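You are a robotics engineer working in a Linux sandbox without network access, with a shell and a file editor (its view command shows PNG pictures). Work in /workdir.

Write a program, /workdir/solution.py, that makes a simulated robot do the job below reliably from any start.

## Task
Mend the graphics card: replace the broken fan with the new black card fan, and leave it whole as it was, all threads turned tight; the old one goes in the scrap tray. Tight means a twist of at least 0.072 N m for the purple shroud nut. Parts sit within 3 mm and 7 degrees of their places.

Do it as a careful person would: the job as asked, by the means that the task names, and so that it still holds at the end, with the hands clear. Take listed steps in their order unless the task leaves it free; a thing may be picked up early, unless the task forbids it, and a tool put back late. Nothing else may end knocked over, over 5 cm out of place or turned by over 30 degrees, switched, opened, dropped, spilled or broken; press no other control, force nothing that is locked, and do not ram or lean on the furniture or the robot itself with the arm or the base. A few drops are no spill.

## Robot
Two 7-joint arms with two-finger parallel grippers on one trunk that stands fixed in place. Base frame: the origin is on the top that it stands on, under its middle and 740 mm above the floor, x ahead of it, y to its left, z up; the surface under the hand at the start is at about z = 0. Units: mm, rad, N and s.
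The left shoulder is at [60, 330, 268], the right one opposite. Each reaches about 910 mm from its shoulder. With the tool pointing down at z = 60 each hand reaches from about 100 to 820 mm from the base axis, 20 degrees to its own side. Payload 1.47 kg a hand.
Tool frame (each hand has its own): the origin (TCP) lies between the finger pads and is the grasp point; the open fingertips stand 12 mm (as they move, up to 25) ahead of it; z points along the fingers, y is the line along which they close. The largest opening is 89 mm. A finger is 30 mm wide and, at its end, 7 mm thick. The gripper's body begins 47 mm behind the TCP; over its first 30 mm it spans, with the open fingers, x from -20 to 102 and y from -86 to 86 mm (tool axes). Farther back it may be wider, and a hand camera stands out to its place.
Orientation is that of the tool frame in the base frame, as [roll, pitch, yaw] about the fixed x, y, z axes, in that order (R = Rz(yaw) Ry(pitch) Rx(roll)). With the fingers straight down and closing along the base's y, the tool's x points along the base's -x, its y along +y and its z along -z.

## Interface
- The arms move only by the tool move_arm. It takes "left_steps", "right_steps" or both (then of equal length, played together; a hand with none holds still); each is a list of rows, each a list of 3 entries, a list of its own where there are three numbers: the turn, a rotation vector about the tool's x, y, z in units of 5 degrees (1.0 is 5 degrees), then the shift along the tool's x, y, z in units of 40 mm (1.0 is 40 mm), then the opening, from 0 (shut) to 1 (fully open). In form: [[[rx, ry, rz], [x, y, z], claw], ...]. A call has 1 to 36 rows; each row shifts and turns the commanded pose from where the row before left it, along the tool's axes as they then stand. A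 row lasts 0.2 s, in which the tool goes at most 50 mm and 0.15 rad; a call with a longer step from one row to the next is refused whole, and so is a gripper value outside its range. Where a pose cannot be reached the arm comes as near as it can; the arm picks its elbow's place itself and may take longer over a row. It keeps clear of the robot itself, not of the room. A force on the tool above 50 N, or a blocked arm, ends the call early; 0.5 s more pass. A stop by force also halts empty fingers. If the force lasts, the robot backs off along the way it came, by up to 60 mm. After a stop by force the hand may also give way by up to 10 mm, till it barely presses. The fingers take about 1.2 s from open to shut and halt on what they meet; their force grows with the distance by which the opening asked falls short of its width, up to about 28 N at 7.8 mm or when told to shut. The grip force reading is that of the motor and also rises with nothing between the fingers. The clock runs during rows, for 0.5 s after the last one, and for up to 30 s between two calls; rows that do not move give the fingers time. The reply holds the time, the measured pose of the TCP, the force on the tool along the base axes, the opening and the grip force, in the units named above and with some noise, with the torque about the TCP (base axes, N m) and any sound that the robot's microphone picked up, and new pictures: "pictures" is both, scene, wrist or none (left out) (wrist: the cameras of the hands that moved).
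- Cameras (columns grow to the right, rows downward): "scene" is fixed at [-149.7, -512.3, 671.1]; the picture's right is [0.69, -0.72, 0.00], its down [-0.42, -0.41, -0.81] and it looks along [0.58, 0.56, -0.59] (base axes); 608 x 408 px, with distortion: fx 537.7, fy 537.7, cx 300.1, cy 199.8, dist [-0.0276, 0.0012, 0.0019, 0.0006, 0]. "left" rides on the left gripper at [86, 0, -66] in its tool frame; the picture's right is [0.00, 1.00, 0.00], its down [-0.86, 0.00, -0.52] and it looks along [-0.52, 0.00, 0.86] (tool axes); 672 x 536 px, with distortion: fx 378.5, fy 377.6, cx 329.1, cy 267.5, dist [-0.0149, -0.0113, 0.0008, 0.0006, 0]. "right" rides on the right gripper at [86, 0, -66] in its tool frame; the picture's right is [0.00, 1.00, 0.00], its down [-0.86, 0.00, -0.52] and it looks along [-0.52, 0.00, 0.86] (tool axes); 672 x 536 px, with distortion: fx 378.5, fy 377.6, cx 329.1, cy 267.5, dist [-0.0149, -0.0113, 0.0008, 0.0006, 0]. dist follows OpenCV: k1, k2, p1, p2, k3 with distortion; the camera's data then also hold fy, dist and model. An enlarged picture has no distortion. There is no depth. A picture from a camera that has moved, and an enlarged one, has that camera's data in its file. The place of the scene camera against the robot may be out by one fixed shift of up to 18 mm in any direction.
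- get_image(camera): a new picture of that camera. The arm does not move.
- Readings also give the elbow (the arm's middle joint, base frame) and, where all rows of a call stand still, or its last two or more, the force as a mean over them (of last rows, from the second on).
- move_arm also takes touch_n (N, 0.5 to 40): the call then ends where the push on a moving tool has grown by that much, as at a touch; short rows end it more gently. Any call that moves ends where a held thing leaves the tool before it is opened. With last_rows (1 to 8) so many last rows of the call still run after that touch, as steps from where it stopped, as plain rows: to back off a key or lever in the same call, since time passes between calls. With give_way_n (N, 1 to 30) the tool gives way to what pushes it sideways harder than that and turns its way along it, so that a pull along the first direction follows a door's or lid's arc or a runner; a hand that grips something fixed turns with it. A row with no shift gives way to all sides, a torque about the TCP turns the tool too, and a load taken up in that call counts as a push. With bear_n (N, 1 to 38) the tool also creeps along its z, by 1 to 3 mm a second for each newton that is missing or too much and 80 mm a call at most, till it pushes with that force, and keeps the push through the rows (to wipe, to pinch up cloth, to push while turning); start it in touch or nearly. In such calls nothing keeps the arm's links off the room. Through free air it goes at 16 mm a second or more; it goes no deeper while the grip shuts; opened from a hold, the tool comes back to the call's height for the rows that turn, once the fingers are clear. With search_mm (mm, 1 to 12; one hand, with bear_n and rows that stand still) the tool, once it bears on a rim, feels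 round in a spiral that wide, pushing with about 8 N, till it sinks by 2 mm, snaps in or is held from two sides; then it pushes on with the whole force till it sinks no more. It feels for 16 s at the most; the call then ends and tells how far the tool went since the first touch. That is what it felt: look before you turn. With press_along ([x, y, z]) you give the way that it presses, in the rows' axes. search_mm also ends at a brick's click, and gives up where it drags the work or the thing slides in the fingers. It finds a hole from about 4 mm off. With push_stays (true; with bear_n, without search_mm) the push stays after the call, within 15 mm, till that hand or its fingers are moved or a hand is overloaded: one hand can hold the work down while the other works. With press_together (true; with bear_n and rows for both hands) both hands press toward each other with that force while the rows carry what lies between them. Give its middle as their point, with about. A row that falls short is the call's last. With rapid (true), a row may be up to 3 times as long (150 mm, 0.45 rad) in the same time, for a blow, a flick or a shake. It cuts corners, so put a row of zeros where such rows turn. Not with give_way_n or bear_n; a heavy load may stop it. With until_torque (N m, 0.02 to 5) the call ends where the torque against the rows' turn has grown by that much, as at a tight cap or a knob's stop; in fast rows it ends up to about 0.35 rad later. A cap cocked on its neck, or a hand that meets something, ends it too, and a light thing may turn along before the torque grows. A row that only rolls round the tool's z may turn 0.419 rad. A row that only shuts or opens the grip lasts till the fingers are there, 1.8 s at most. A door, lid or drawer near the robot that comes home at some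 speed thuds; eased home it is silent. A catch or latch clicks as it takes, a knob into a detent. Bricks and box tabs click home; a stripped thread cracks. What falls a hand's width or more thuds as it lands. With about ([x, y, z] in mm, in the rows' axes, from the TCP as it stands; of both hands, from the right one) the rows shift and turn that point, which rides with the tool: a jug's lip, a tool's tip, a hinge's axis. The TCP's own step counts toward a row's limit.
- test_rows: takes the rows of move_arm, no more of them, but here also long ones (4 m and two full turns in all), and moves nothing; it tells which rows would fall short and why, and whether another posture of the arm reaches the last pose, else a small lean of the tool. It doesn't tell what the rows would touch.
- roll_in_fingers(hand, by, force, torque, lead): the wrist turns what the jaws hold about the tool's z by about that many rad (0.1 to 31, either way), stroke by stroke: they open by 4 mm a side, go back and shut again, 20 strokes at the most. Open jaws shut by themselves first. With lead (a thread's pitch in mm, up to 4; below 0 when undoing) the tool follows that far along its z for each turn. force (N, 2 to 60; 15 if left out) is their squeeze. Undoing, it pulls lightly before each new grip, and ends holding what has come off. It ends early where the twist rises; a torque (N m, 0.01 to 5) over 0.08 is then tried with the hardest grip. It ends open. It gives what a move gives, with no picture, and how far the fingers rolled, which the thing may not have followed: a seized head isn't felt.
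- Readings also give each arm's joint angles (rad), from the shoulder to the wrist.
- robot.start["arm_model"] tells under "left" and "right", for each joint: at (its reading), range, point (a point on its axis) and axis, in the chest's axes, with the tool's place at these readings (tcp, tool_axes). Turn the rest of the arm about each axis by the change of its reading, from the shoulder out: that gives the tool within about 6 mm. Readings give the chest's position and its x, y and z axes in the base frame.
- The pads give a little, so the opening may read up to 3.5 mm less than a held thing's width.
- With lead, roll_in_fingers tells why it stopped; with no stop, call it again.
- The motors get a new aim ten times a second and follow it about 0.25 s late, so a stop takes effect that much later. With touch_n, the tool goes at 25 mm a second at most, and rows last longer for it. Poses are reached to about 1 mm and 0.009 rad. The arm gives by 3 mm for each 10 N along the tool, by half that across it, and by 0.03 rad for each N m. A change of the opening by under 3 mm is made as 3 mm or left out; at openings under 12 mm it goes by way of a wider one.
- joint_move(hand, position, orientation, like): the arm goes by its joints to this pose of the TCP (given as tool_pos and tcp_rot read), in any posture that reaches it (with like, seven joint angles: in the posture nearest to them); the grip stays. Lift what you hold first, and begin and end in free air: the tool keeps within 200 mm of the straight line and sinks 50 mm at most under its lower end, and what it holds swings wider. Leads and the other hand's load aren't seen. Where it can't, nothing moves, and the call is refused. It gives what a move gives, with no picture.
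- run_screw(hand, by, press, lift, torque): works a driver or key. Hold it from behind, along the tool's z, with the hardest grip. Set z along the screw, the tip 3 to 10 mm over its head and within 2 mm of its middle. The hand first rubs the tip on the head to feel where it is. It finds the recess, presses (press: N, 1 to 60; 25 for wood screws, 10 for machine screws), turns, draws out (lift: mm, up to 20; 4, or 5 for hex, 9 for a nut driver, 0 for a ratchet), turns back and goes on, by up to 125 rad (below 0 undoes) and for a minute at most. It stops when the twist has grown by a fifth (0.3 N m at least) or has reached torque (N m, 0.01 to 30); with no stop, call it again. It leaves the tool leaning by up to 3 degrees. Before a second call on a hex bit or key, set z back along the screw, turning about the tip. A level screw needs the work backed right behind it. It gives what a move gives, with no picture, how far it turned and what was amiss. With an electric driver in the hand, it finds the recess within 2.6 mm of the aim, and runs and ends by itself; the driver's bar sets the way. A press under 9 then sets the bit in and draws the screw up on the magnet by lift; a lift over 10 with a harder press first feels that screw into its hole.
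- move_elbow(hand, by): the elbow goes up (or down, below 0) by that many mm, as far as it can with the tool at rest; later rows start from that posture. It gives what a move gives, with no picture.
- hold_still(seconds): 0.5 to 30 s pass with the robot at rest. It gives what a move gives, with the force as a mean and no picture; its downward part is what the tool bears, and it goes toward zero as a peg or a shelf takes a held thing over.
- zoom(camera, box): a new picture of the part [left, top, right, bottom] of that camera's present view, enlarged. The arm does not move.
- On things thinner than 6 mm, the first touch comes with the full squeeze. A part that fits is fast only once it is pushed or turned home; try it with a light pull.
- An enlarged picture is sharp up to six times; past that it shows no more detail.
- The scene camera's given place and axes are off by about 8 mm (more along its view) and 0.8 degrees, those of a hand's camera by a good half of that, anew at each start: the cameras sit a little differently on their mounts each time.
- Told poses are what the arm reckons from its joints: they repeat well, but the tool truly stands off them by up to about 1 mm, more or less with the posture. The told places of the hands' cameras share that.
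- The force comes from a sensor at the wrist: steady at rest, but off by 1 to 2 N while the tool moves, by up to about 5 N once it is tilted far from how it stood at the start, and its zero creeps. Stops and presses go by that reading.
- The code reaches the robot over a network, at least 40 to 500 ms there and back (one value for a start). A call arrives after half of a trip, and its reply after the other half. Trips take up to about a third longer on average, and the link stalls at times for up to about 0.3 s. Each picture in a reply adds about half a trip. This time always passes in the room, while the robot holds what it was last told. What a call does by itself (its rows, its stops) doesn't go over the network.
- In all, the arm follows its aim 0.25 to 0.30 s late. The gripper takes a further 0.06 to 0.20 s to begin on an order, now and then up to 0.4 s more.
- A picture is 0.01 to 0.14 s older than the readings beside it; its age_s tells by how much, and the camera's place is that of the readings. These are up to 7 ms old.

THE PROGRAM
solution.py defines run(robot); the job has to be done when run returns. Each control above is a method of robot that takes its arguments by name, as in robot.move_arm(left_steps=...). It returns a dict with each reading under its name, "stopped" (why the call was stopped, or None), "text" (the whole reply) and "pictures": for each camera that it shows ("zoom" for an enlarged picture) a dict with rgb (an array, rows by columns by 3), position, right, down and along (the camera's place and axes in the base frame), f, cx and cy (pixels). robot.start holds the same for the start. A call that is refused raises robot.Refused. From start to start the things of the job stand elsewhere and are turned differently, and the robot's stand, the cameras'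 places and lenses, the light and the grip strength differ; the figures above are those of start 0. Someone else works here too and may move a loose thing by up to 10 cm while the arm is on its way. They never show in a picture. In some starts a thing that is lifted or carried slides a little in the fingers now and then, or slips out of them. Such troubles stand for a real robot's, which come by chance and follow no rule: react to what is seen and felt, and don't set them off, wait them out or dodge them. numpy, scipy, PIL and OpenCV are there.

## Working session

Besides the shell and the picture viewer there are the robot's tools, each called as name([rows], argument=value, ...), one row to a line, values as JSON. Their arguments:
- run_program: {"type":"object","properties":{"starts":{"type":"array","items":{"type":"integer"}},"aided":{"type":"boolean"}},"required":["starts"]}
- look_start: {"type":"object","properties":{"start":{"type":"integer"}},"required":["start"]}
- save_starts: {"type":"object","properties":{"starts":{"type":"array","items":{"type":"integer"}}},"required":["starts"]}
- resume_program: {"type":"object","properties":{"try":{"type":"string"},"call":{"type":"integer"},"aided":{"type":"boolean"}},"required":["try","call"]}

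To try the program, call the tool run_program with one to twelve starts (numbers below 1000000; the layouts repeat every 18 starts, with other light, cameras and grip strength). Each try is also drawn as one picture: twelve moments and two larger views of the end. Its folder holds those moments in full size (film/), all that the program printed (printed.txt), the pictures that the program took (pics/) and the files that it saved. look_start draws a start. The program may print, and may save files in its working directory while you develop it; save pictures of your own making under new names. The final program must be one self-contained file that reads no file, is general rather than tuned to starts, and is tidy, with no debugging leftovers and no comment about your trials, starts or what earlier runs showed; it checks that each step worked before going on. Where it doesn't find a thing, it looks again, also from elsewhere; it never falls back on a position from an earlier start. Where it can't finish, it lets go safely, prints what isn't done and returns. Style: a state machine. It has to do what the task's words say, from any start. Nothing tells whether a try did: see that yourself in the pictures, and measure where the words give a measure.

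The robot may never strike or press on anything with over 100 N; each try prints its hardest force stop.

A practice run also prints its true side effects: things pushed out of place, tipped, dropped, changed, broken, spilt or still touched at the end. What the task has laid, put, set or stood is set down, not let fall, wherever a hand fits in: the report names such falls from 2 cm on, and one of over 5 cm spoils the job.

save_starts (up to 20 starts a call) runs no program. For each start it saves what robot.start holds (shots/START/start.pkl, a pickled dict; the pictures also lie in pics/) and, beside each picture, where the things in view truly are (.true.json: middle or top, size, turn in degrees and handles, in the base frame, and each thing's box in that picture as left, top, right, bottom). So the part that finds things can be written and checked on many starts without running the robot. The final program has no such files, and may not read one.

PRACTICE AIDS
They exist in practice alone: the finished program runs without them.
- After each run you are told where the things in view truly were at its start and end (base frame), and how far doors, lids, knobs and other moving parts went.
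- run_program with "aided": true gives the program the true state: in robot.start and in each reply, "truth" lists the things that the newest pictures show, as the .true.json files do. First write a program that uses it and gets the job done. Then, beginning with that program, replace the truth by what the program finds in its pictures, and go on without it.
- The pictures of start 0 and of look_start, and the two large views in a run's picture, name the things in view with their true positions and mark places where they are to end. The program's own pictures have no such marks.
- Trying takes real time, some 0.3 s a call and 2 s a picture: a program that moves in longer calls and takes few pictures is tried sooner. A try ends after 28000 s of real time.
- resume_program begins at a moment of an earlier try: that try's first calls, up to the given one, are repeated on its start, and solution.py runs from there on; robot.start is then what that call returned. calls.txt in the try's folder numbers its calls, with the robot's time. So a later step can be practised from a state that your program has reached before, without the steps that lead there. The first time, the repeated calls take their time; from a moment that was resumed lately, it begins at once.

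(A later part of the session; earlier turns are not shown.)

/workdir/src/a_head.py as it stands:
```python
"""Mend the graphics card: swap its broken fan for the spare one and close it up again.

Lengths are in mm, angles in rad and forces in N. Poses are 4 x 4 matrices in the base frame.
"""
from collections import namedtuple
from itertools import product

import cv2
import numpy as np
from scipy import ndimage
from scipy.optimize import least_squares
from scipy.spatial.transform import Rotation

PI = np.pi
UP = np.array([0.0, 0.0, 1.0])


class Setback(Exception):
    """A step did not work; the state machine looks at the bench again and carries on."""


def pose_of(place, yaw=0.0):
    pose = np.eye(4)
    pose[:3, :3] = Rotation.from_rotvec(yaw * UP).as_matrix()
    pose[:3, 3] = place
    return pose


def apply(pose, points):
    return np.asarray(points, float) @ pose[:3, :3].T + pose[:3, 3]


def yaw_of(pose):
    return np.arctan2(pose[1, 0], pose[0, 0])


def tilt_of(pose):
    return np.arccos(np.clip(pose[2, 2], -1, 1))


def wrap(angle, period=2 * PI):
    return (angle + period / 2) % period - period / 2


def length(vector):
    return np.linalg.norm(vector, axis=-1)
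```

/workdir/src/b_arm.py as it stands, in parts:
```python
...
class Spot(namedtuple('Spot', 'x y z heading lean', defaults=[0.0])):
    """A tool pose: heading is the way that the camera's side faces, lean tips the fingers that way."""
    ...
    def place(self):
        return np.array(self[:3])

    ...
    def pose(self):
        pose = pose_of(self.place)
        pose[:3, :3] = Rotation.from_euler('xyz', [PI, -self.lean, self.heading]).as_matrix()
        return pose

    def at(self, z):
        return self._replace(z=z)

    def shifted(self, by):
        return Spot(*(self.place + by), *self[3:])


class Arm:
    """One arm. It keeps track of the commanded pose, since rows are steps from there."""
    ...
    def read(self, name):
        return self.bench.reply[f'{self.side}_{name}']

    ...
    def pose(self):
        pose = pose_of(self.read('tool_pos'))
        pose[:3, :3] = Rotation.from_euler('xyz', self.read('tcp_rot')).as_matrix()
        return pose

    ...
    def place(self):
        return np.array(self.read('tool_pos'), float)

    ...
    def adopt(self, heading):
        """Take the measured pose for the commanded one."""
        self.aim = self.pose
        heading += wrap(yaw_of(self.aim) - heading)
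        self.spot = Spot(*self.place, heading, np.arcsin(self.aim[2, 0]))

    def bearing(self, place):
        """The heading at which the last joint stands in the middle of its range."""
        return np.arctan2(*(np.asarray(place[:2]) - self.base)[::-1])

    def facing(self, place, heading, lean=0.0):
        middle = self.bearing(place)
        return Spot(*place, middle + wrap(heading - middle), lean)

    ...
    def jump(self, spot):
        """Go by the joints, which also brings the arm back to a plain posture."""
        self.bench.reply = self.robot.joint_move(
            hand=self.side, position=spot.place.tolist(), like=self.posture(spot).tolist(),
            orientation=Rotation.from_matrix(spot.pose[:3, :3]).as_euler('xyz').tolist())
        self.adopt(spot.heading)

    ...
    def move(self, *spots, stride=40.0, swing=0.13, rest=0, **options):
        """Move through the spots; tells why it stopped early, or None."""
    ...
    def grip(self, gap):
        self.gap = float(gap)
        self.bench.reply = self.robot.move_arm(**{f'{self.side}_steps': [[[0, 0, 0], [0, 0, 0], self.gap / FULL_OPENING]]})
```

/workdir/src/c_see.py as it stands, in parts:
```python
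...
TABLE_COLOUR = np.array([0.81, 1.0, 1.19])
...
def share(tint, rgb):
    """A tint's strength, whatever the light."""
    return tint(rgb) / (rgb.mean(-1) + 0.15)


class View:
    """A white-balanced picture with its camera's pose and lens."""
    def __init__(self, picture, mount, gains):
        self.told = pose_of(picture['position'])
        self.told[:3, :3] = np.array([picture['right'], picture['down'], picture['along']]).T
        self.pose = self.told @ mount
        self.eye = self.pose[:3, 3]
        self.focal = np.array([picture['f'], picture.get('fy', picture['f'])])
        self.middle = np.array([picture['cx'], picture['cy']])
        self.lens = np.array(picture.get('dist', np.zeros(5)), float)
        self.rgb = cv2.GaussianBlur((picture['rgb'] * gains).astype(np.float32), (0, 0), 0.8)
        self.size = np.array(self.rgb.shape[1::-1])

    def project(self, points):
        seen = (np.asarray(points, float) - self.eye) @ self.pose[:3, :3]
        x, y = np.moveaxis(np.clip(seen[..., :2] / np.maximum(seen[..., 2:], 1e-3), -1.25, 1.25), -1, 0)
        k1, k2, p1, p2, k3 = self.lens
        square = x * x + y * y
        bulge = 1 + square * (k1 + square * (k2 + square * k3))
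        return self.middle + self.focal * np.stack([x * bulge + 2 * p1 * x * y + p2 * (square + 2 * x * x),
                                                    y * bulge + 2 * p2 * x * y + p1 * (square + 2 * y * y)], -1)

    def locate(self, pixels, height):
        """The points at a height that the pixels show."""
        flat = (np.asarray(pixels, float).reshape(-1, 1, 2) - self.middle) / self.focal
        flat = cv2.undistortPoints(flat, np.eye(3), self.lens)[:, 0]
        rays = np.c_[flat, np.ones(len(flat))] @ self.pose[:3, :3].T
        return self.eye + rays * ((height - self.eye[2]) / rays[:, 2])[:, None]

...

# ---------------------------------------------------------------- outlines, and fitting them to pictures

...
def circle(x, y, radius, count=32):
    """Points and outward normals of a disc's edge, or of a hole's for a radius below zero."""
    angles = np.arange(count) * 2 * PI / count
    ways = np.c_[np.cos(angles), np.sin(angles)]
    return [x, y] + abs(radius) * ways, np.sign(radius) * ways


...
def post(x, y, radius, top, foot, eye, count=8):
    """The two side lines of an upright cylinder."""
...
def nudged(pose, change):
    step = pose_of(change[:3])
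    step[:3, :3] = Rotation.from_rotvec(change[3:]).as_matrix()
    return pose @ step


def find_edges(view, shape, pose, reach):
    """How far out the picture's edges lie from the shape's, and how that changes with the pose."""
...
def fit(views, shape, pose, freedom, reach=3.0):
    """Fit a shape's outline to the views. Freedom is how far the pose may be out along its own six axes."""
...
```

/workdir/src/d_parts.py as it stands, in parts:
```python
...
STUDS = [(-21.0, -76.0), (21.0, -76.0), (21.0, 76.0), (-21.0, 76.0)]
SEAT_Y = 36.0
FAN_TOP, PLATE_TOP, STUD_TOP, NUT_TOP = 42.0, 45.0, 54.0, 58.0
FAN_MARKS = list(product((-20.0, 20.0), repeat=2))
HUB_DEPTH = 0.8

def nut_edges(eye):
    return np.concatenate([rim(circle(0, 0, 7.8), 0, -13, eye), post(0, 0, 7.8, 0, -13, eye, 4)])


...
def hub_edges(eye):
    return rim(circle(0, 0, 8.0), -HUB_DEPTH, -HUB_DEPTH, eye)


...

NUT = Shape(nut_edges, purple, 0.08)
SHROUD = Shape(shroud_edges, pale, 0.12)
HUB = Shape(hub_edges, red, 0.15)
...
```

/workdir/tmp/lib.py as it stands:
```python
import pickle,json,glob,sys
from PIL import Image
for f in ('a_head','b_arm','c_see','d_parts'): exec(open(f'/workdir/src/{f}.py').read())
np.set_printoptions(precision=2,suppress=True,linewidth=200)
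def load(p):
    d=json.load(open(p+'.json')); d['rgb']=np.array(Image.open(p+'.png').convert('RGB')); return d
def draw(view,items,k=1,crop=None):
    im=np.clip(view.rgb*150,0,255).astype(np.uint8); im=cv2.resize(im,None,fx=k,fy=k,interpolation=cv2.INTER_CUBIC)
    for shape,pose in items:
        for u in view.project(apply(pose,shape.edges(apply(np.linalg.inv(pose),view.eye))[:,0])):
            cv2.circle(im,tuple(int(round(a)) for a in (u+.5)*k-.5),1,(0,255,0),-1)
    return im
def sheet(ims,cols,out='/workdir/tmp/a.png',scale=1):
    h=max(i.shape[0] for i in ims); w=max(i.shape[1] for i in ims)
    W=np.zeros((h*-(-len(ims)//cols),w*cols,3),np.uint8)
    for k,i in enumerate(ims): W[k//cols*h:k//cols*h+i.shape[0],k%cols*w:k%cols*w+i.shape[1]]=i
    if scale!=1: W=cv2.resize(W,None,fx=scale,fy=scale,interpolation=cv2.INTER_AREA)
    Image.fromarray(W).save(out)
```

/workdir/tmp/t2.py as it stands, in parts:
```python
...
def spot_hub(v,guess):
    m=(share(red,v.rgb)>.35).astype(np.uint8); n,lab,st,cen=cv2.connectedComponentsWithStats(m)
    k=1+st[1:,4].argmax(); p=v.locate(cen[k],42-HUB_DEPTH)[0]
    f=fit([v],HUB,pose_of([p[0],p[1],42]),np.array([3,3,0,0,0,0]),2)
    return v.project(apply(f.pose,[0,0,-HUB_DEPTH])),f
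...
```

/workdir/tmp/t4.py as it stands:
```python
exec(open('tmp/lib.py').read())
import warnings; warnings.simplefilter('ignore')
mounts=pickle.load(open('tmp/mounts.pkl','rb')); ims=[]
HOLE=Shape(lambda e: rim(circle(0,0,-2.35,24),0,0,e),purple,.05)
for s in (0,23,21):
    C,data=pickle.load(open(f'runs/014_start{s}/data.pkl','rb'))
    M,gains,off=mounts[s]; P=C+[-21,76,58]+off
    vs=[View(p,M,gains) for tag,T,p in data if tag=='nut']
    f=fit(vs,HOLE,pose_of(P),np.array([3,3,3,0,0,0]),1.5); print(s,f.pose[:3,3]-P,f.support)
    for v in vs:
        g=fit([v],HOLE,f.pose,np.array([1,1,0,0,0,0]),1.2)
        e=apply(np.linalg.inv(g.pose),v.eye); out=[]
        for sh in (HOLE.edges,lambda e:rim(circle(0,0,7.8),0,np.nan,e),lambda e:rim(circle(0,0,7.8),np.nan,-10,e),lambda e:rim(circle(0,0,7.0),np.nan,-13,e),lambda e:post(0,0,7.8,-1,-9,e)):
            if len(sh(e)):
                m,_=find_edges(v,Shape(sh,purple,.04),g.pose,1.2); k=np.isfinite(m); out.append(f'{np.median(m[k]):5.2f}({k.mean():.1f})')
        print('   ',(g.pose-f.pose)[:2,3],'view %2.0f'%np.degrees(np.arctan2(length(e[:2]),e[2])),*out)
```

```bash
cd /workdir; python3 - <<'EOF'
s=open('src/d_parts.py').read()
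s=s.replace("42.0, 45.0, 54.0, 58.0","42.0, 45.0, 54.0, 58.5")
s=s.replace("""    return np.concatenate([rim(circle(0, 0, 7.8), 0, -13, eye), post(0, 0, 7.8, 0, -13, eye, 4)])""",
"""    return np.concatenate([rim(circle(0, 0, 7.8), 0, -10.3, eye), rim(circle(0, 0, -2.32, 24), 0, 0, eye),
                           post(0, 0, 7.95, -1, -9, eye, 4)])""")
s=s.replace("NUT = Shape(nut_edges, purple, 0.08)","NUT = Shape(nut_edges, purple, 0.04)")
open('src/d_parts.py','w').write(s)
EOF
cat > dev/e_back.py <<'EOF'
import pickle
class Bench: pass
def run(robot):
    b=Bench(); b.robot=robot; b.reply=robot.start
    R=Arm(b,'right'); L=Arm(b,'left')
    for a in (R,L): a.move(a.spot.at(400))
    L.jump(L.facing([280,520,400],0.7)); R.jump(R.facing([300,-100,400],PI,0.54))
    r=robot.get_image(camera='right'); T={}; lens=r['pictures']['right']; data=[('survey',R.pose,lens)]
    for t in r['truth']:
        if 'centre' in t: T[t['name'],t['centre'][2]<10]=t
    C=np.array(T['twin fan card',False]['centre'],float)*[1,1,0]; H=C+[0,36,41]
    MOUNT=np.eye(4); MOUNT[:3,:3]=np.array([[0,1,0],[-.857,0,-.515],[-.515,0,.857]]).T; MOUNT[:3,3]=[86,0,-66]
    def zoom(tag,P,half):
        d=apply(np.linalg.inv(R.pose@MOUNT),P); u=np.array([lens['cx'],lens['cy']])+lens['f']*d[:2]/d[2]; h=half*lens['f']/d[2]*np.array([1.25,1])
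        box=np.r_[np.maximum(u-h,0),np.minimum(u+h,[672,536])].round().astype(int).tolist()
        z=robot.zoom(camera='right',box=box)
        data.append((tag,R.pose,z['pictures']['zoom'],R.read('joint angles'),z['clock'] if 'clock' in z else 0))
    m=R.bearing(H); R.move(Spot(H[0],H[1],250,m+.8))
    s=Spot(H[0],H[1],95,m+.8)
    for tag,o in (('up',[0,0,95,0]),('x+',[30,0,0,0]),('x-',[-30,0,0,0]),('y+',[0,30,0,0]),('y-',[0,-30,0,0]),('h+',[0,0,0,.8]),('h-',[0,0,0,-.8]),('low',[0,0,-10,0]),('up10',[0,0,10,0])):
        R.move(Spot(*(np.array(s[:4])+o))); R.move(s,rest=1); zoom(tag,H,22)
        if tag in('up','x+','y+','h+'):
            b.reply=robot.hold_still(seconds=1); zoom(tag+' later',H,22)
    pickle.dump((C,data),open('data.pkl','wb'))
EOF
cat src/a_head.py src/b_arm.py dev/e_back.py > solution.py
```

```text
(no output)
```

run_program(starts=[21,23], aided=true)

```text
start 21: the program ran to its end; ended at 54 s after 41 calls; force stops 0; side effects: none; picture: runs/015_start21/film.png
truly, at the start (base frame, mm): black card fan middle [180.0, -14.0, 36.0], turned -90.0 degrees; black card fan middle [293.0, 58.0, 6.0], turned -49.0 degrees; white fan shroud middle [180.0, -50.0, 45.0], turned -90.0 degrees; purple shroud nut middle [159.0, 26.0, 52.0], turned -90.0 degrees; purple shroud nut middle [201.0, 26.0, 52.0], turned -90.0 degrees; purple shroud nut middle [159.0, -126.0, 52.0], turned -90.0 degrees; purple shroud nut middle [201.0, -126.0, 52.0], turned -90.0 degrees; broken fan middle [180.0, -86.0, 36.0], turned -90.0 degrees; scrap tray top [165.0, 180.0, 4.0], turned -90.0 degrees; graphics card leaflet middle [450.0, 9.0, 133.0], turned -88.0 degrees; twin fan card middle [180.0, -50.0, 34.0], turned -90.0 degrees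; scrap tray middle [165.0, 180.0, 12.0], turned -90.0 degrees; blue controller card middle [240.0, 413.0, 36.0], turned -90.0 degrees
truly, at the end (base frame, mm): black card fan middle [180.0, -14.0, 36.0], turned -90.0 degrees; black card fan middle [293.0, 58.0, 6.0], turned -49.0 degrees; white fan shroud middle [180.0, -50.0, 45.0], turned -90.0 degrees; purple shroud nut middle [159.0, 26.0, 52.0], turned -90.0 degrees; purple shroud nut middle [201.0, 26.0, 52.0], turned -90.0 degrees; purple shroud nut middle [159.0, -126.0, 52.0], turned -90.0 degrees; purple shroud nut middle [201.0, -126.0, 52.0], turned -90.0 degrees; broken fan middle [180.0, -86.0, 36.0], turned -90.0 degrees; scrap tray top [165.0, 180.0, 4.0], turned -90.0 degrees; twin fan card middle [180.0, -50.0, 34.0], turned -90.0 degrees; scrap tray middle [165.0, 180.0, 12.0], turned -90.0 degrees; graphics card leaflet middle [450.0, 9.0, 133.0], turned -88.0 degrees; white air filter middle [265.0, 510.0, 35.0], turned -90.0 degrees; white air filter middle [215.0, 510.0, 35.0], turned -90.0 degrees; blue controller card middle [240.0, 413.0, 36.0], turned -90.0 degrees; black cage fan middle [140.0, 540.0, 22.0], turned -90.0 degrees

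start 23: the program ran to its end; ended at 59 s after 41 calls; force stops 0; side effects: none; picture: runs/015_start23/film.png
truly, at the start (base frame, mm): black card fan middle [230.0, -64.0, 36.0], turned -90.0 degrees; black card fan middle [178.0, -392.0, 6.0], turned -167.0 degrees; white fan shroud middle [230.0, -100.0, 45.0], turned -90.0 degrees; purple shroud nut middle [209.0, -24.0, 52.0], turned -90.0 degrees; purple shroud nut middle [251.0, -24.0, 52.0], turned -90.0 degrees; purple shroud nut middle [209.0, -176.0, 52.0], turned -90.0 degrees; purple shroud nut middle [251.0, -176.0, 52.0], turned -90.0 degrees; broken fan middle [230.0, -136.0, 36.0], turned -90.0 degrees; scrap tray top [215.0, 130.0, 4.0], turned -90.0 degrees; graphics card leaflet middle [493.0, -184.0, 133.0], turned -91.0 degrees; twin fan card middle [230.0, -100.0, 34.0], turned -90.0 degrees; scrap tray middle [215.0, 130.0, 12.0], turned -90.0 degrees
truly, at the end (base frame, mm): black card fan middle [230.0, -64.0, 36.0], turned -90.0 degrees; black card fan middle [178.0, -392.0, 6.0], turned -167.0 degrees; white fan shroud middle [230.0, -100.0, 45.0], turned -90.0 degrees; purple shroud nut middle [209.0, -24.0, 52.0], turned -90.0 degrees; purple shroud nut middle [251.0, -24.0, 52.0], turned -90.0 degrees; purple shroud nut middle [209.0, -176.0, 52.0], turned -90.0 degrees; purple shroud nut middle [251.0, -176.0, 52.0], turned -90.0 degrees; broken fan middle [230.0, -136.0, 36.0], turned -90.0 degrees; twin fan card middle [230.0, -100.0, 34.0], turned -90.0 degrees; graphics card leaflet middle [493.0, -184.0, 133.0], turned -91.0 degrees; blue controller card middle [290.0, 363.0, 36.0], turned -90.0 degrees
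```

```bash
cd /workdir; cat > tmp/t5.py <<'EOF'
__name__='x'; exec(open('tmp/t2.py').read())
mounts=pickle.load(open('tmp/mounts.pkl','rb'))
for s in (21,23):
    C,data=pickle.load(open(f'runs/015_start{s}/data.pkl','rb')); M,gains,off=mounts[s]
    for tag,T,p,q,t in data[1:]:
        v=View(p,M,gains); u,f=spot_hub(v,None)
        print(s,'%-9s'%tag,f.pose[:2,3]-C[:2]-[0,36],'tcp',T[:3,3]-C-[0,36,95],'cam',v.told[:3,3],np.degrees(q),t)
EOF
python3 tmp/t5.py
```

```text
21 up        [-1.45  0.38] tcp [-1.5  0.3  0.2] cam [142.5  62.9 160.1] [ 24.98 -16.5   46.29 153.5   18.68  39.88 -59.87] 0
21 up later  [-1.45  0.41] tcp [-1.3  0.2  0.3] cam [142.6  62.9 160.2] [ 24.98 -16.5   46.18 153.5   18.79  39.82 -59.87] 0
21 x+        [-1.41  0.41] tcp [-1.6 -0.3  0.1] cam [143.   62.8 160.2] [ 23.38 -17.07  48.01 153.5   19.82  39.99 -60.68] 0
21 x+ later  [-1.74  0.31] tcp [-1.1  0.1  0.2] cam [142.7  62.9 160.4] [ 23.32 -17.02  47.9  153.38  19.71  39.99 -60.68] 0
21 x-        [-1.54  0.5 ] tcp [-0.9  0.2  0.3] cam [143.2  63.  160.2] [ 23.72 -16.79  47.38 153.38  19.6   39.99 -60.5 ] 0
21 y+        [-1.52  0.53] tcp [-1.3  0.5  0.6] cam [142.8  63.5 160.7] [ 23.89 -16.9   47.33 153.38  19.6   39.99 -60.39] 0
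21 y+ later  [-1.51  0.35] tcp [-1.3  0.6  0.6] cam [142.8  63.6 160.9] [ 23.89 -16.79  47.38 153.32  19.48  39.99 -60.28] 0
21 y-        [-1.51  0.31] tcp [-1.2  0.3  0.2] cam [142.9  63.2 160.6] [ 24.18 -16.67  46.98 153.38  19.31  39.99 -60.22] 0
21 h+        [-1.45  0.41] tcp [-1.1  0.2  0. ] cam [142.9  63.3 160.6] [ 23.72 -16.79  47.61 153.38  19.6   39.88 -60.5 ] 0
21 h+ later  [-1.51  0.39] tcp [-1.1  0.4  0.2] cam [142.8  63.3 160.6] [ 23.72 -16.79  47.61 153.38  19.6   39.88 -60.62] 0
21 h-        [-1.42  0.27] tcp [-0.7  0.   0.2] cam [143.3  62.7 160.5] [ 24.12 -16.79  47.1  153.5   19.42  39.88 -60.39] 0
21 low       [-1.44  0.26] tcp [-0.8  0.4  0.3] cam [143.3  62.9 160.5] [ 24.18 -16.67  46.98 153.5   19.31  39.82 -60.28] 0
21 up10      [-1.48  0.53] tcp [-1.6  0.3  0.3] cam [142.5  63.2 160.5] [ 24.41 -16.67  46.93 153.5   19.31  39.88 -60.1 ] 0
23 up        [0.05 0.28] tcp [-0.7  0.2 -0.1] cam [209.9  19.5 162.1] [ 19.6  -20.8   40.39 157.68  21.31  40.39 -61.71] 0
23 up later  [0.06 0.33] tcp [-0.6  0.3  0.1] cam [210.   19.6 162.2] [ 19.6  -20.8   40.39 157.68  21.31  40.39 -61.71] 0
23 x+        [-0.    0.31] tcp [-0.3  0.1 -0.1] cam [210.   19.3 162. ] [ 19.88 -20.68  39.99 157.79  21.03  40.28 -61.59] 0
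23 x+ later  [0.02 0.33] tcp [-0.5  0.  -0.1] cam [210.1  19.3 162. ] [ 19.88 -20.8   39.99 157.79  21.08  40.28 -61.59] 0
23 x-        [0.03 0.32] tcp [-0.2  0.1  0. ] cam [210.3  19.5 161.9] [ 20.28 -20.51  39.59 157.68  20.68  40.22 -61.42] 0
23 y+        [0.05 0.32] tcp [-0.8  0.6  0. ] cam [209.9  19.7 162.1] [ 20.63 -20.51  39.3  157.79  20.63  40.22 -61.19] 0
23 y+ later  [0.01 0.32] tcp [-0.9  0.5 -0.1] cam [209.9  19.7 162.1] [ 20.63 -20.51  39.3  157.79  20.63  40.22 -61.19] 0
23 y-        [0.03 0.29] tcp [-0.6  0.6  0.1] cam [210.   19.7 162.1] [ 19.48 -20.8   40.51 157.68  21.31  40.39 -61.71] 0
23 h+        [0.07 0.34] tcp [-0.4  0.1  0.3] cam [210.2  19.4 162.2] [ 19.31 -21.03  40.68 157.68  21.49  40.39 -61.82] 0
23 h+ later  [-0.01  0.35] tcp [-0.5  0.1  0.2] cam [210.1  19.4 162.2] [ 19.31 -20.91  40.68 157.68  21.49  40.39 -61.88] 0
23 h-        [-0.18  0.2 ] tcp [-0.6  0.2  0. ] cam [209.4  19.5 161.7] [ 19.42 -20.91  40.68 157.79  21.08  40.28 -61.48] 0
23 low       [-0.16  0.25] tcp [-0.5  0.2 -0.1] cam [209.5  19.5 161.6] [ 19.6  -20.91  40.62 157.79  21.08  40.22 -61.42] 0
23 up10      [-0.18  0.18] tcp [-1.   0.2 -0.3] cam [209.2  19.5 161.6] [ 19.71 -20.91  40.51 157.79  21.03  40.22 -61.31] 0
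```

```bash
cd /workdir; cat > tmp/t6.py <<'EOF'
__name__='x'; exec(open('tmp/t2.py').read())
mounts=pickle.load(open('tmp/mounts.pkl','rb')); ims=[]
for s in (21,):
    C,data=pickle.load(open(f'runs/014_start{s}/data.pkl','rb')); M,gains,off=mounts[s]
    for tag,T,p in data:
      if tag=='hub':
        v=View(p,M,gains); u,f=spot_hub(v,None); ims.append(draw(v,[(HUB,f.pose)])); print(f.support,f.pose[:2,3]-C[:2]-[0,36],p['f'],p['cx'],p['cy'])
sheet(ims[:15],5,scale=.5)
EOF
python3 tmp/t6.py
```

```text
1.0 [-0.55 -1.54] 2773.8 355.1 725.1
1.0 [ 0.31 -1.91] 1794.6 343.8 126.1
1.0 [-0.03 -1.69] 1935.4 -500.8 223.0
0.8125 [ 0.83 -0.68] 1789.1 341.4 135.9
0.71875 [ 0.68 -0.14] 1929.0 1188.1 235.9
1.0 [0.62 0.22] 1779.8 317.7 143.7
0.65625 [ 0.04 -0.34] 1640.5 321.6 1188.1
1.0 [-0.5   0.81] 1802.2 315.3 132.5
1.0 [-1.17  0.27] 2773.8 325.5 710.0
1.0 [-1.5   0.24] 1811.0 322.1 122.4
1.0 [-1.65  0.25] 1949.4 -525.2 212.1
1.0 [-2.1  -0.46] 1811.0 331.8 117.4
0.84375 [-1.43 -1.36] 1944.2 1192.1 206.9
1.0 [-1.43 -1.43] 1815.5 341.5 114.8
0.8125 [-1.42 -1.28] 1634.8 337.0 1165.3
1.0 [-1.27 -1.29] 2067.0 345.0 -183.5
0.78125 [-1.57 -1.68] 1871.1 344.2 664.1
0.9375 [-1.85  0.1 ] 1878.8 329.1 663.1
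1.0 [-1.88  0.07] 2082.3 331.2 -189.7
```

View /workdir/tmp/a.png

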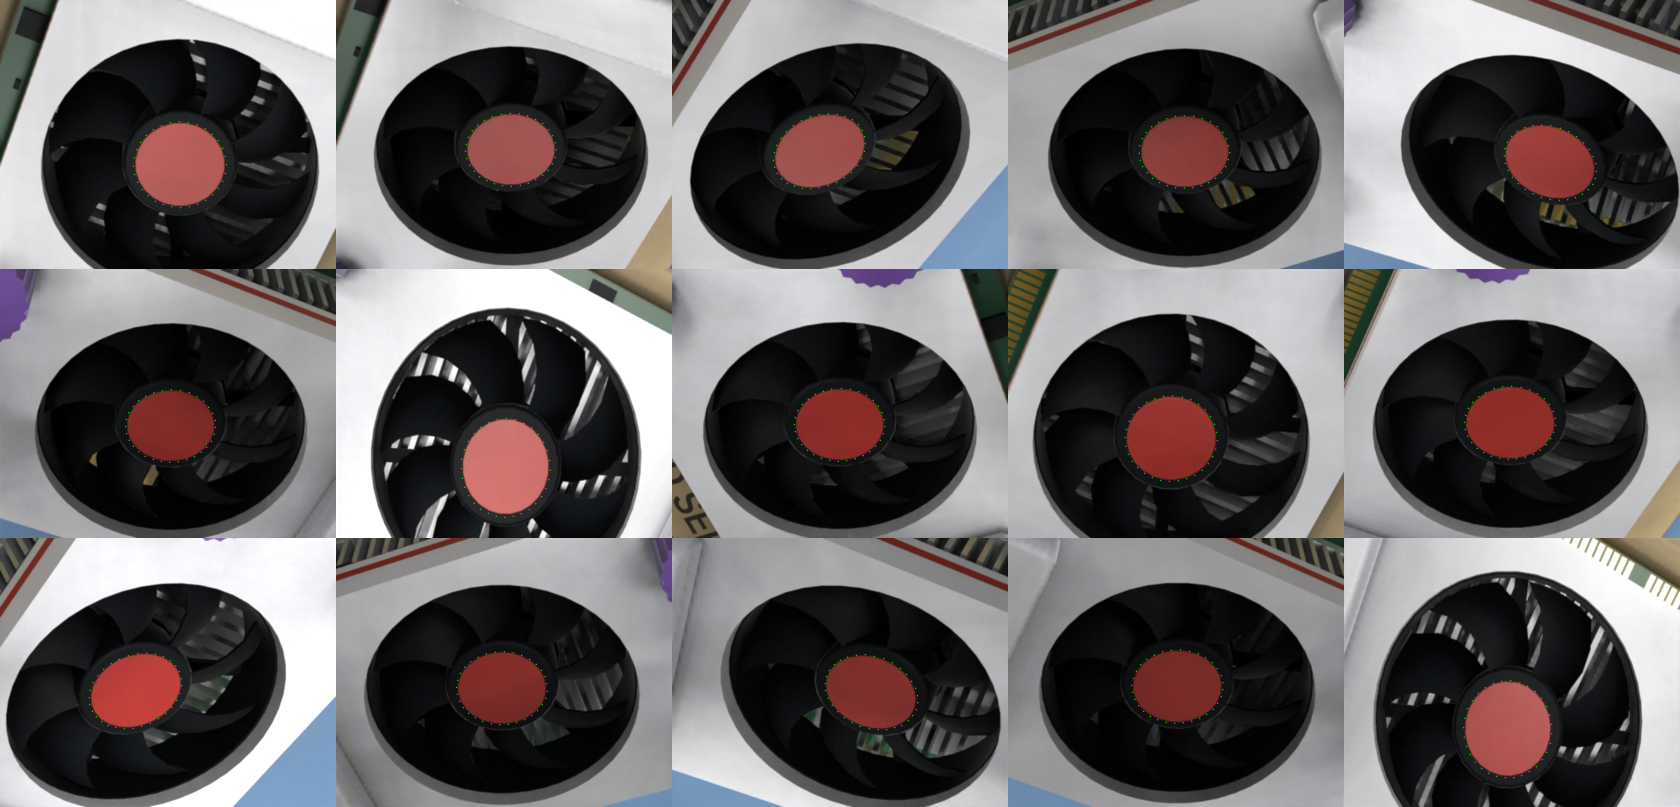

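```bash
cd /workdir; sed -i 's/np.array(\[3,3,0,0,0,0\]),2)/np.array([20,20,20,0,0,0]),3)/' tmp/t2.py; cat >> tmp/t2.py <<'EOF'
  for s in (0,21,23):
    C,data=pickle.load(open(f'runs/014_start{s}/data.pkl','rb')); M,gains,off=mounts[s]
    print(s,'radius',np.mean([np.median(find_edges(View(p,M,gains),HUB,pose_of(C+[0,36,42]+off),1.2)[0]) for tag,T,p in data if tag=='hub'])+8)
EOF
python3 tmp/t2.py; python3 tmp/t4.py | grep -v view
```

```text
0 all [-3.62  1.26  8.8 ] [ 0.87  0.12 -0.55] [0.03 0.18 0.03] rms 0.081
[[ 0.08 -0.24  0.06  0.13 -0.06  0.05  0.06  0.05 -0.1  -0.05 -0.03 -0.08  0.05  0.02 -0.03  0.12  0.03 -0.03 -0.04]
 [ 0.01  0.17 -0.01 -0.09 -0.01 -0.05 -0.08  0.07  0.02  0.05 -0.09  0.14 -0.09 -0.03  0.13  0.01 -0.01 -0.06 -0.07]]
0 vert [-3.63  1.25  8.81] [ 0.86  0.13 -0.54] [0.02 0.2  0.  ] rms 0.085
0 sub [-3.73  1.3   8.9 ] [ 0.89  0.17 -0.58] [0.01 0.15 0.  ] rms 0.078
21 all [  0.21  -4.49 -13.1 ] [ 0.19 -0.36  0.69] [-0.62 -0.69  0.29] rms 0.147
[[-0.27  0.02 -0.16  0.11  0.   -0.05 -0.25  0.05  0.09  0.02  0.17 -0.07  0.21 -0.   -0.1  -0.06  0.3   0.02 -0.03]
 [-0.1   0.14  0.    0.04  0.1   0.14 -0.17  0.09  0.16 -0.11  0.11  0.1  -0.29 -0.22 -0.01 -0.29 -0.02  0.02  0.3 ]]
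21 vert [  0.13  -4.63 -12.85] [ 0.2  -0.32  0.65] [-0.63 -0.69  0.  ] rms 0.135
21 sub [  0.25  -4.72 -13.  ] [ 0.13 -0.38  0.62] [-0.65 -0.67  0.  ] rms 0.115
23 all [0.77 0.44 6.89] [-0.49  0.46 -0.25] [-0.17  0.32  0.19] rms 0.133
[[ 0.07 -0.1   0.01 -0.07  0.26 -0.12 -0.07 -0.1  -0.1  -0.17 -0.12  0.06 -0.17  0.18  0.07  0.1   0.14  0.14 -0.02]
 [-0.19  0.1  -0.01  0.03 -0.02 -0.12 -0.19  0.    0.34  0.03  0.04  0.19  0.18  0.1   0.07 -0.16 -0.2  -0.11 -0.09]]
23 vert [0.69 0.37 7.05] [-0.5   0.5  -0.26] [-0.2   0.35  0.  ] rms 0.127
23 sub [0.76 0.38 7.3 ] [-0.49  0.46 -0.18] [-0.15  0.36  0.  ] rms 0.127
0 radius 7.799715807054145
21 radius 7.770929618723795
23 radius 7.781519692168446
0 [-0.   -0.01  0.29] 1.0
23 [ 0.02 -0.14  0.47] 1.0
21 [ 0.18 -0.13  0.26] 0.9635416666666666
```

```bash
cd /workdir; sed -i 's/^HUB_DEPTH = 0.8/HUB_DEPTH = 0.9/; s/rim(circle(0, 0, 8.0), -HUB/rim(circle(0, 0, 7.8), -HUB/' src/d_parts.py
cat > src/e_bench.py <<'EOF'
# ---------------------------------------------------------------- the bench

class Bench:
    """The robot's hands and eye, and what is known of the table."""

    def __init__(self, robot):
        self.robot, self.reply = robot, robot.start
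        self.arm, self.idle = Arm(self, 'right'), Arm(self, 'left')
        self.mount, self.gains = np.eye(4), np.ones(3) / 128
        self.lens = robot.start['pictures']['right']
        self.camera = np.linalg.inv(self.arm.pose) @ View(self.lens, self.mount, self.gains).told

    def look(self):
        return View(self.robot.get_image(camera='right')['pictures']['right'], self.mount, self.gains)

    def zoom(self, point, radius):
        """An enlarged view of a point's surroundings."""
        seen = apply(np.linalg.inv(self.arm.pose @ self.camera @ self.mount), point)
        size = np.array(self.lens['rgb'].shape[1::-1])
        half = np.clip(radius * self.lens['f'] / seen[2], 45, size[1] / 2 - 1) * size / size[1]
        middle = np.clip([self.lens['cx'], self.lens['cy']] + self.lens['f'] * seen[:2] / seen[2], half, size - half)
        box = np.r_[middle - half, middle + half].round().astype(int).tolist()
        return View(self.robot.zoom(camera='right', box=box)['pictures']['zoom'], self.mount, self.gains)

    def calibrate(self, hub):
        """Find how the camera truly sits on the hand, from views of a fan's hub from all round."""
        arm, sights = self.arm, []
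        middle = arm.bearing(hub)
        for turn, ahead, aside, above in ((2.3, 0, 0, 150), (2.3, 80, 0, 90), (2.3, 0, 0, 55), (0.8, 0, 70, 70), (0.8, 0, 0, 55),
                                          (-0.8, 0, -70, 70), (-0.8, 0, 0, 55), (-2.3, 0, 0, 55), (-2.3, 0, 0, 150)):
            spot = Spot(*(hub + above * UP), middle + turn)
            arm.move(spot.shifted(-spot.pose[:3, :2] @ [ahead, aside]), rest=2)
            view = self.zoom(hub, 35 if len(sights) < 2 else 22)
            blobs = find_blobs(view, red, 0.3, hub[2], 120, 300)
            if not blobs:
                continue
            guess = min(blobs, key=lambda blob: length(blob - hub))
            found = fit([view], HUB, pose_of(guess + HUB_DEPTH * UP), [20, 20, 20, 0, 0, 0])
            if found.support > 0.7:
                sights.append((view, view.project(apply(found.pose, -HUB_DEPTH * UP))))
                self.mount, hub, scatter = solve_mount(sights, hub)
        if len(sights) < 7 or scatter > 0.5:
            raise Setback('the camera could not be calibrated')
        print('mount', self.mount[:3, 3].round(1), 'scatter', round(scatter, 2), len(sights))


def solve_mount(sights, guess):
    def misses(unknown):
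        mount, hub, gaps = nudged(np.eye(4), unknown[:6]), guess + [*unknown[6:], 0], []
        for view, pixel in sights:
            view.stand(view.told @ mount)
            gaps.append((view.project(hub) - pixel) * length(hub - view.eye) / view.focal[0])
        return np.r_[np.concatenate(gaps), 0.1 * unknown / scales]

    scales = np.array([6, 6, 6, 0.01, 0.01, 0.01, 10, 10])
    best = least_squares(misses, np.zeros(8), x_scale=scales)
    return nudged(np.eye(4), best.x[:6]), guess + [*best.x[6:], 0], best.fun[:-8].std()


EOF
python3 - <<'EOF'
s=open('src/c_see.py').read()
s=s.replace("""        self.pose = self.told @ mount
        self.eye = self.pose[:3, 3]
""","""        self.stand(self.told @ mount)
""")
s=s.replace("""    def project(self, points):""","""    def stand(self, pose):
        self.pose, self.eye = pose, pose[:3, 3]

    def project(self, points):""")
s=s.replace("""# ---------------------------------------------------------------- outlines""","""def find_outlines(view, mask, height):
    \"\"\"The outlines of a mask's patches, laid on the plane at a height.\"\"\"
    mask = cv2.morphologyEx(mask.astype(np.uint8), cv2.MORPH_OPEN, np.ones((2, 2), np.uint8))
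    contours = cv2.findContours(mask, cv2.RETR_EXTERNAL, cv2.CHAIN_APPROX_NONE)[0]
    return [view.locate(contour, height)[:, :2].astype(np.float32) for contour in contours if len(contour) > 10]


def find_blobs(view, tint, level, height, smallest, largest):
    \"\"\"Middles of the compact patches of a tint, with an area in a range of square mm.\"\"\"
    blobs = []
    for outline in find_outlines(view, share(tint, view.rgb) > level, height):
        moments = cv2.moments(cv2.convexHull(outline))
        area = moments['m00']
        if smallest < area < largest and area > 1.7 * cv2.minEnclosingCircle(outline)[1] ** 2:
            blobs.append(np.array([moments['m10'] / area, moments['m01'] / area, height]))
    return blobs


# ---------------------------------------------------------------- outlines""",1)
open('src/c_see.py','w').write(s)
s=open('src/b_arm.py').read()
s=s.replace("""as_euler('xyz').tolist())
        self.adopt(spot.heading)""","""as_euler('xyz').tolist())
        self.spot, self.aim = spot, spot.pose""")
open('src/b_arm.py','w').write(s)
EOF
cat > dev/common.py <<'EOF'
import pickle
np.set_printoptions(precision=2,suppress=True,linewidth=200)
def setup(robot):
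    b=Bench(robot); R,L=b.arm,b.idle
    for a in (R,L): a.move(a.spot.at(400))
    L.jump(L.facing([280,520,400],0.7)); R.jump(R.facing([300,-100,400],PI,0.54))
    r=robot.get_image(camera='right'); T={}
    b.gains=TABLE_COLOUR/np.median(r['pictures']['right']['rgb'][:330].reshape(-1,3),0)
    for t in r['truth']:
        if 'centre' in t: T[t['name'],t['centre'][2]<10]=t
    C=np.array(T['twin fan card',False]['centre'],float)*[1,1,0]
    b.calibrate(C+[0,36,41.1])
    return b,R,C,T
def st(R,tag=''):
    r=R.bench.reply
    print(tag,'err',R.place-R.spot.place,'z',R.place[2],'dh %.3f'%wrap(yaw_of(R.pose)-R.spot.heading),'F',r.get('right_mean force',r['right_contact_force']),'M',r['right_moment'],'op',R.opening,r['stopped'],[l for l in r['text'].split('\n') if 'sound' in l],r['clock'])
def tru(b,key):
    r=b.robot.get_image(camera='right')
    for t in r.get('truth', []):
        if t['name'].endswith(key) and 'centre' in t: print('    T', t['name'], t['centre'], t['yaw'], t['tilt'], t['foot_top_z'])
EOF
cat > dev/e_torque.py <<'EOF'
def run(robot):
    b,R,C,T=setup(robot)
    def at_nut(i,h):
        P=C+[*STUDS[i],NUT_TOP]; s=Spot(P[0],P[1],105,R.bearing(P)+h); R.gap=26
        R.move(R.spot.at(max(110,R.spot.z)),s,rest=2); f=fit([b.zoom(P,15)],NUT,pose_of(P),[3,3,0,0,0,0]); print('nut',f.pose[:3,3]-P,f.support)
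        R.move(Spot(*f.pose[:2,3],72,s.heading),rest=3); st(R,'down'); R.grip(0); R.move(R.spot,rest=2); st(R,'grip')
    at_nut(0,-1.5); s=R.spot
    for dz in (1,2,3,4,0): R.move(s.at(72+dz),rest=4); st(R,f'pull {dz}')
    for k in range(1,8): R.move(s._replace(heading=s.heading+.1*k),rest=1); st(R,f'undo {.1*k:.1f}')
    for k in range(6,-30,-1):
        R.move(s._replace(heading=s.heading+.04*k),rest=1); st(R,f'tight {.04*k:.2f}')
        if abs(R.read('moment')[2])>.7: break
    R.grip(26); R.move(R.spot.at(110))
EOF
cat > dev/mk.sh <<'EOF'
cat src/a_head.py src/b_arm.py src/c_see.py src/d_parts.py src/e_bench.py dev/common.py dev/$1.py > solution.py
EOF
sh dev/mk.sh e_torque
```

```text
(no output)
```

run_program(starts=[19], aided=true)

```text
start 19: the program ran to its end; ended at 97 s after 78 calls; force stops 0; side effects: none; picture: runs/016_start19/film.png
truly, at the start (base frame, mm): black card fan middle [230.0, -14.0, 36.0], turned -90.0 degrees; black card fan middle [178.0, -225.0, 6.0], turned 173.0 degrees; white fan shroud middle [230.0, -50.0, 45.0], turned -90.0 degrees; purple shroud nut middle [209.0, 26.0, 52.0], turned -90.0 degrees; purple shroud nut middle [251.0, 26.0, 52.0], turned -90.0 degrees; purple shroud nut middle [209.0, -126.0, 52.0], turned -90.0 degrees; purple shroud nut middle [251.0, -126.0, 52.0], turned -90.0 degrees; broken fan middle [230.0, -86.0, 36.0], turned -90.0 degrees; scrap tray top [215.0, 180.0, 4.0], turned -90.0 degrees; graphics card leaflet middle [482.0, 67.0, 133.0], turned -86.0 degrees; twin fan card middle [230.0, -50.0, 34.0], turned -90.0 degrees; scrap tray middle [215.0, 180.0, 12.0], turned -90.0 degrees; blue controller card middle [290.0, 413.0, 36.0], turned -90.0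 degrees
truly, at the end (base frame, mm): black card fan middle [230.0, -14.0, 36.0], turned -90.0 degrees; black card fan middle [178.0, -225.0, 6.0], turned 173.0 degrees; white fan shroud middle [231.0, -49.0, 45.0], turned -90.0 degrees; purple shroud nut middle [209.0, 27.0, 52.0], turned -90.0 degrees; purple shroud nut middle [251.0, 27.0, 52.0], turned -90.0 degrees; purple shroud nut middle [210.0, -125.0, 52.0], turned -113.0 degrees; purple shroud nut middle [252.0, -125.0, 52.0], turned -90.0 degrees; broken fan middle [231.0, -86.0, 36.0], turned -90.0 degrees; scrap tray top [215.0, 180.0, 4.0], turned -90.0 degrees; twin fan card middle [231.0, -49.0, 34.0], turned -90.0 degrees; scrap tray middle [215.0, 180.0, 12.0], turned -90.0 degrees; graphics card leaflet middle [482.0, 67.0, 133.0], turned -86.0 degrees; white air filter middle [265.0, 510.0, 35.0], turned -90.0 degrees; white air filter middle [315.0, 510.0, 35.0], turned -90.0 degrees; blue controller card middle [290.0, 413.0, 36.0], turned -90.0 degrees; drive cage leaflet middle [493.0, 730.0, 133.0], turned -90.0 degrees
ht -0.32 err [ 0.47  0.06 -0.4 ] z 71.6 dh 0.010 F [-0.1, -0.9, 0.1] M [-0.02, 0.03, 0.14] op 15.3 None [] 72.3
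tight -0.36 err [ 0.17  0.06 -0.4 ] z 71.6 dh 0.005 F [-0.8, -0.1, 0.0] M [-0.06, 0.05, 0.13] op 15.6 None [] 73.4
tight -0.40 err [-0.03  0.06 -0.4 ] z 71.6 dh 0.004 F [-0.7, -0.6, 0.1] M [0.01, 0.02, 0.12] op 15.6 None [] 74.5
tight -0.44 err [-0.13  0.06 -0.4 ] z 71.6 dh 0.008 F [-0.7, -0.2, 0.1] M [-0.02, 0.01, 0.12] op 15.6 None [] 75.5
tight -0.48 err [-0.23  0.06 -0.4 ] z 71.6 dh 0.004 F [-0.3, -0.2, 0.2] M [-0.01, 0.01, 0.12] op 16.0 None [] 76.6
tight -0.52 err [ 0.37 -0.04 -0.4 ] z 71.6 dh 0.006 F [0.0, -2.5, 0.7] M [-0.02, 0.02, 0.1] op 16.0 None [] 77.7
tight -0.56 err [ 0.17 -0.04 -0.4 ] z 71.6 dh 0.000 F [-0.8, -0.5, 0.1] M [-0.02, 0.01, 0.08] op 16.0 None [] 78.8
tight -0.60 err [ 0.07  0.06 -0.4 ] z 71.6 dh 0.009 F [-0.4, 0.2, 0.2] M [-0.01, 0.01, 0.07] op 16.0 None [] 79.9
tight -0.64 err [ 0.07  0.16 -0.4 ] z 71.6 dh 0.003 F [-0.1, 0.1, 0.3] M [0.0, 0.01, 0.08] op 16.0 None [] 81.0
tight -0.68 err [-0.03  0.16 -0.5 ] z 71.5 dh 0.005 F [-0.1, 0.0, 0.3] M [-0.02, 0.0, 0.07] op 16.0 None [] 82.0
tight -0.72 err [-0.03  0.06 -0.5 ] z 71.5 dh 0.005 F [-0.2, -0.5, 0.2] M [0.03, 0.01, 0.05] op 16.0 None [] 83.1
tight -0.76 err [-0.03  0.16 -0.5 ] z 71.5 dh 0.007 F [-0.1, -0.3, 0.1] M [0.0, 0.03, 0.05] op 15.6 None [] 84.2
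tight -0.80 err [-0.13  0.26 -0.5 ] z 71.5 dh 0.006 F [-0.2, 0.1, 0.1] M [-0.03, 0.02, 0.04] op 15.6 None [] 85.3
tight -0.84 err [-0.13  0.26 -0.5 ] z 71.5 dh 0.004 F [0.1, 0.0, 0.2] M [0.01, 0.06, 0.02] op 15.6 None [] 86.4
tight -0.88 err [-0.13  0.16 -0.5 ] z 71.5 dh 0.002 F [0.0, 0.1, 0.1] M [-0.03, 0.04, 0.0] op 15.3 None [] 87.5
tight -0.92 err [-0.13  0.16 -0.5 ] z 71.5 dh -0.001 F [0.0, 0.0, 0.2] M [0.01, 0.04, -0.04] op 15.3 None [] 88.5
tight -0.96 err [-0.23  0.26 -0.5 ] z 71.5 dh 0.002 F [-0.1, 0.1, 0.1] M [0.01, 0.01, 0.04] op 15.0 None [] 89.7
tight -1.00 err [-0.03 -0.04 -0.6 ] z 71.4 dh 0.011 F [-2.8, -0.5, 1.5] M [0.04, 0.02, 0.08] op 15.0 None [] 90.7
tight -1.04 err [-0.23 -0.04 -0.6 ] z 71.4 dh 0.009 F [-0.9, -0.2, 0.5] M [0.0, 0.02, 0.14] op 15.0 None [] 91.8
tight -1.08 err [-0.03  0.16 -0.6 ] z 71.4 dh 0.007 F [-0.7, -2.5, 0.9] M [-0.01, 0.04, 0.17] op 15.3 None [] 92.9
tight -1.12 err [-0.13  0.36 -0.6 ] z 71.4 dh 0.007 F [-0.7, 0.4, -0.1] M [-0.01, 0.01, 0.13] op 15.3 None [] 94.0
tight -1.16 err [-0.23  0.36 -0.6 ] z 71.4 dh 0.005 F [-0.8, 0.0, 0.1] M [0.03, 0.02, 0.13] op 15.6 None [] 95.1
```

```bash
cd /workdir; head -36 runs/016_start19/printed.txt | cut -c1-130
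```

```text
mount [-4.1  1.7  0.4] scatter 0.13 9
nut [ 0.53 -0.16  0.  ] 1.0
down err [ 0.47 -0.34 -0.1 ] z 71.9 dh -0.001 F [0.27, 0.27, -0.38] M [0.01, 0.0, 0.0] op 25.5 None [] 36.8
grip err [ 0.47 -0.34 -0.1 ] z 71.9 dh -0.001 F [0.24, 0.18, 0.1] M [-0.01, 0.03, 0.02] op 15.6 None [] 39.4
pull 1 err [ 0.37 -0.44 -0.7 ] z 72.3 dh -0.001 F [-0.05, -0.12, 0.01] M [-0.05, 0.02, 0.01] op 15.6 None [] 41.0
pull 2 err [ 0.17  0.76 -1.2 ] z 72.8 dh -0.002 F [0.0, -0.1, -0.22] M [-0.05, 0.06, 0.03] op 15.6 None [] 42.7
pull 3 err [ 0.37  0.36 -0.8 ] z 74.2 dh -0.002 F [-0.21, -0.35, -1.98] M [-0.1, 0.09, 0.03] op 15.6 None [] 44.4
pull 4 err [ 0.37  0.36 -1.8 ] z 74.2 dh -0.002 F [-0.21, -0.39, -2.09] M [-0.06, 0.07, 0.03] op 15.6 None [] 46.1
pull 0 err [ 0.07  0.16 -0.3 ] z 71.7 dh -0.001 F [-0.22, -1.14, -0.54] M [0.0, -0.01, 0.04] op 15.6 None [] 47.9
undo 0.1 err [ 0.27  0.46 -0.3 ] z 71.7 dh 0.000 F [0.5, 0.1, 0.0] M [-0.03, 0.03, 0.04] op 15.3 None [] 49.0
undo 0.2 err [ 0.27  0.46 -0.3 ] z 71.7 dh -0.002 F [0.2, 0.2, 0.3] M [0.0, -0.01, -0.06] op 15.0 None [] 50.0
undo 0.3 err [ 0.37  0.46 -0.3 ] z 71.7 dh -0.001 F [0.4, 0.3, 0.3] M [-0.02, -0.01, -0.02] op 15.0 None [] 51.1
undo 0.4 err [ 0.37  0.46 -0.3 ] z 71.7 dh 0.000 F [0.3, 0.2, 0.1] M [0.02, 0.01, 0.0] op 15.0 None [] 52.2
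undo 0.5 err [ 0.37  0.46 -0.3 ] z 71.7 dh -0.002 F [0.0, 0.0, 0.2] M [0.01, -0.03, 0.01] op 15.0 None [] 53.3
undo 0.6 err [ 0.47  0.56 -0.3 ] z 71.7 dh -0.001 F [0.0, 0.2, 0.4] M [0.01, -0.02, 0.01] op 15.0 None [] 54.4
undo 0.7 err [ 0.47  0.56 -0.3 ] z 71.7 dh 0.004 F [0.4, -0.2, 0.1] M [0.03, 0.02, 0.0] op 15.0 None [] 55.4
tight 0.24 err [ 0.37  0.36 -0.3 ] z 71.7 dh 0.005 F [0.0, 0.0, -0.1] M [0.0, 0.01, 0.03] op 15.0 None [] 57.1
tight 0.20 err [ 0.27  0.36 -0.3 ] z 71.7 dh 0.005 F [-0.2, 0.1, -0.2] M [0.02, 0.03, 0.01] op 15.0 None [] 58.2
tight 0.16 err [ 0.17  0.36 -0.3 ] z 71.7 dh 0.006 F [-0.3, -0.2, 0.6] M [-0.04, 0.0, 0.04] op 15.0 None [] 59.3
tight 0.12 err [ 0.07  0.46 -0.3 ] z 71.7 dh 0.003 F [-0.6, 0.1, 0.3] M [-0.02, 0.02, 0.08] op 15.0 None [] 60.4
tight 0.08 err [-0.03  0.46 -0.3 ] z 71.7 dh 0.008 F [-0.4, -0.1, 0.1] M [0.01, 0.01, 0.05] op 15.0 None [] 61.5
tight 0.04 err [-0.13  0.46 -0.3 ] z 71.7 dh 0.004 F [-0.2, -0.1, 0.5] M [-0.05, 0.03, 0.11] op 15.0 None [] 62.6
tight 0.00 err [-0.23  0.46 -0.3 ] z 71.7 dh 0.008 F [-0.4, 0.0, 0.0] M [-0.01, -0.01, 0.08] op 15.0 None [] 63.6
tight -0.04 err [ 0.17  0.26 -0.3 ] z 71.7 dh 0.002 F [-0.2, -0.4, -0.1] M [0.01, 0.02, 0.12] op 15.0 None [] 64.7
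tight -0.08 err [-0.03  0.36 -0.3 ] z 71.7 dh 0.006 F [-0.7, 0.0, 0.1] M [0.0, 0.02, 0.14] op 15.0 None [] 65.8
tight -0.12 err [-0.23  0.36 -0.3 ] z 71.7 dh 0.009 F [-0.3, -0.3, 0.0] M [0.02, 0.01, 0.17] op 15.0 None [] 66.9
tight -0.16 err [-0.23  0.36 -0.4 ] z 71.6 dh 0.007 F [-0.7, -0.1, 0.2] M [-0.02, 0.0, 0.15] op 15.3 None [] 68.0
tight -0.20 err [-0.03  0.26 -0.4 ] z 71.6 dh 0.008 F [-1.6, 0.1, 0.1] M [0.0, 0.03, 0.2] op 15.3 None [] 69.1
tight -0.24 err [-0.13  0.16 -0.4 ] z 71.6 dh 0.005 F [-0.9, -0.3, 0.4] M [0.0, 0.01, 0.17] op 15.3 None [] 70.2
tight -0.28 err [ 0.47 -0.14 -0.4 ] z 71.6 dh 0.010 F [-2.1, -1.2, 0.6] M [0.03, 0.03, 0.18] op 15.3 None [] 71.2
tight -0.32 err [ 0.47  0.06 -0.4 ] z 71.6 dh 0.010 F [-0.1, -0.9, 0.1] M [-0.02, 0.03, 0.14] op 15.3 None [] 72.3
tight -0.36 err [ 0.17  0.06 -0.4 ] z 71.6 dh 0.005 F [-0.8, -0.1, 0.0] M [-0.06, 0.05, 0.13] op 15.6 None [] 73.4
tight -0.40 err [-0.03  0.06 -0.4 ] z 71.6 dh 0.004 F [-0.7, -0.6, 0.1] M [0.01, 0.02, 0.12] op 15.6 None [] 74.5
tight -0.44 err [-0.13  0.06 -0.4 ] z 71.6 dh 0.008 F [-0.7, -0.2, 0.1] M [-0.02, 0.01, 0.12] op 15.6 None [] 75.5
tight -0.48 err [-0.23  0.06 -0.4 ] z 71.6 dh 0.004 F [-0.3, -0.2, 0.2] M [-0.01, 0.01, 0.12] op 16.0 None [] 76.6
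tight -0.52 err [ 0.37 -0.04 -0.4 ] z 71.6 dh 0.006 F [0.0, -2.5, 0.7] M [-0.02, 0.02, 0.1] op 16.0 None [] 77.7
```

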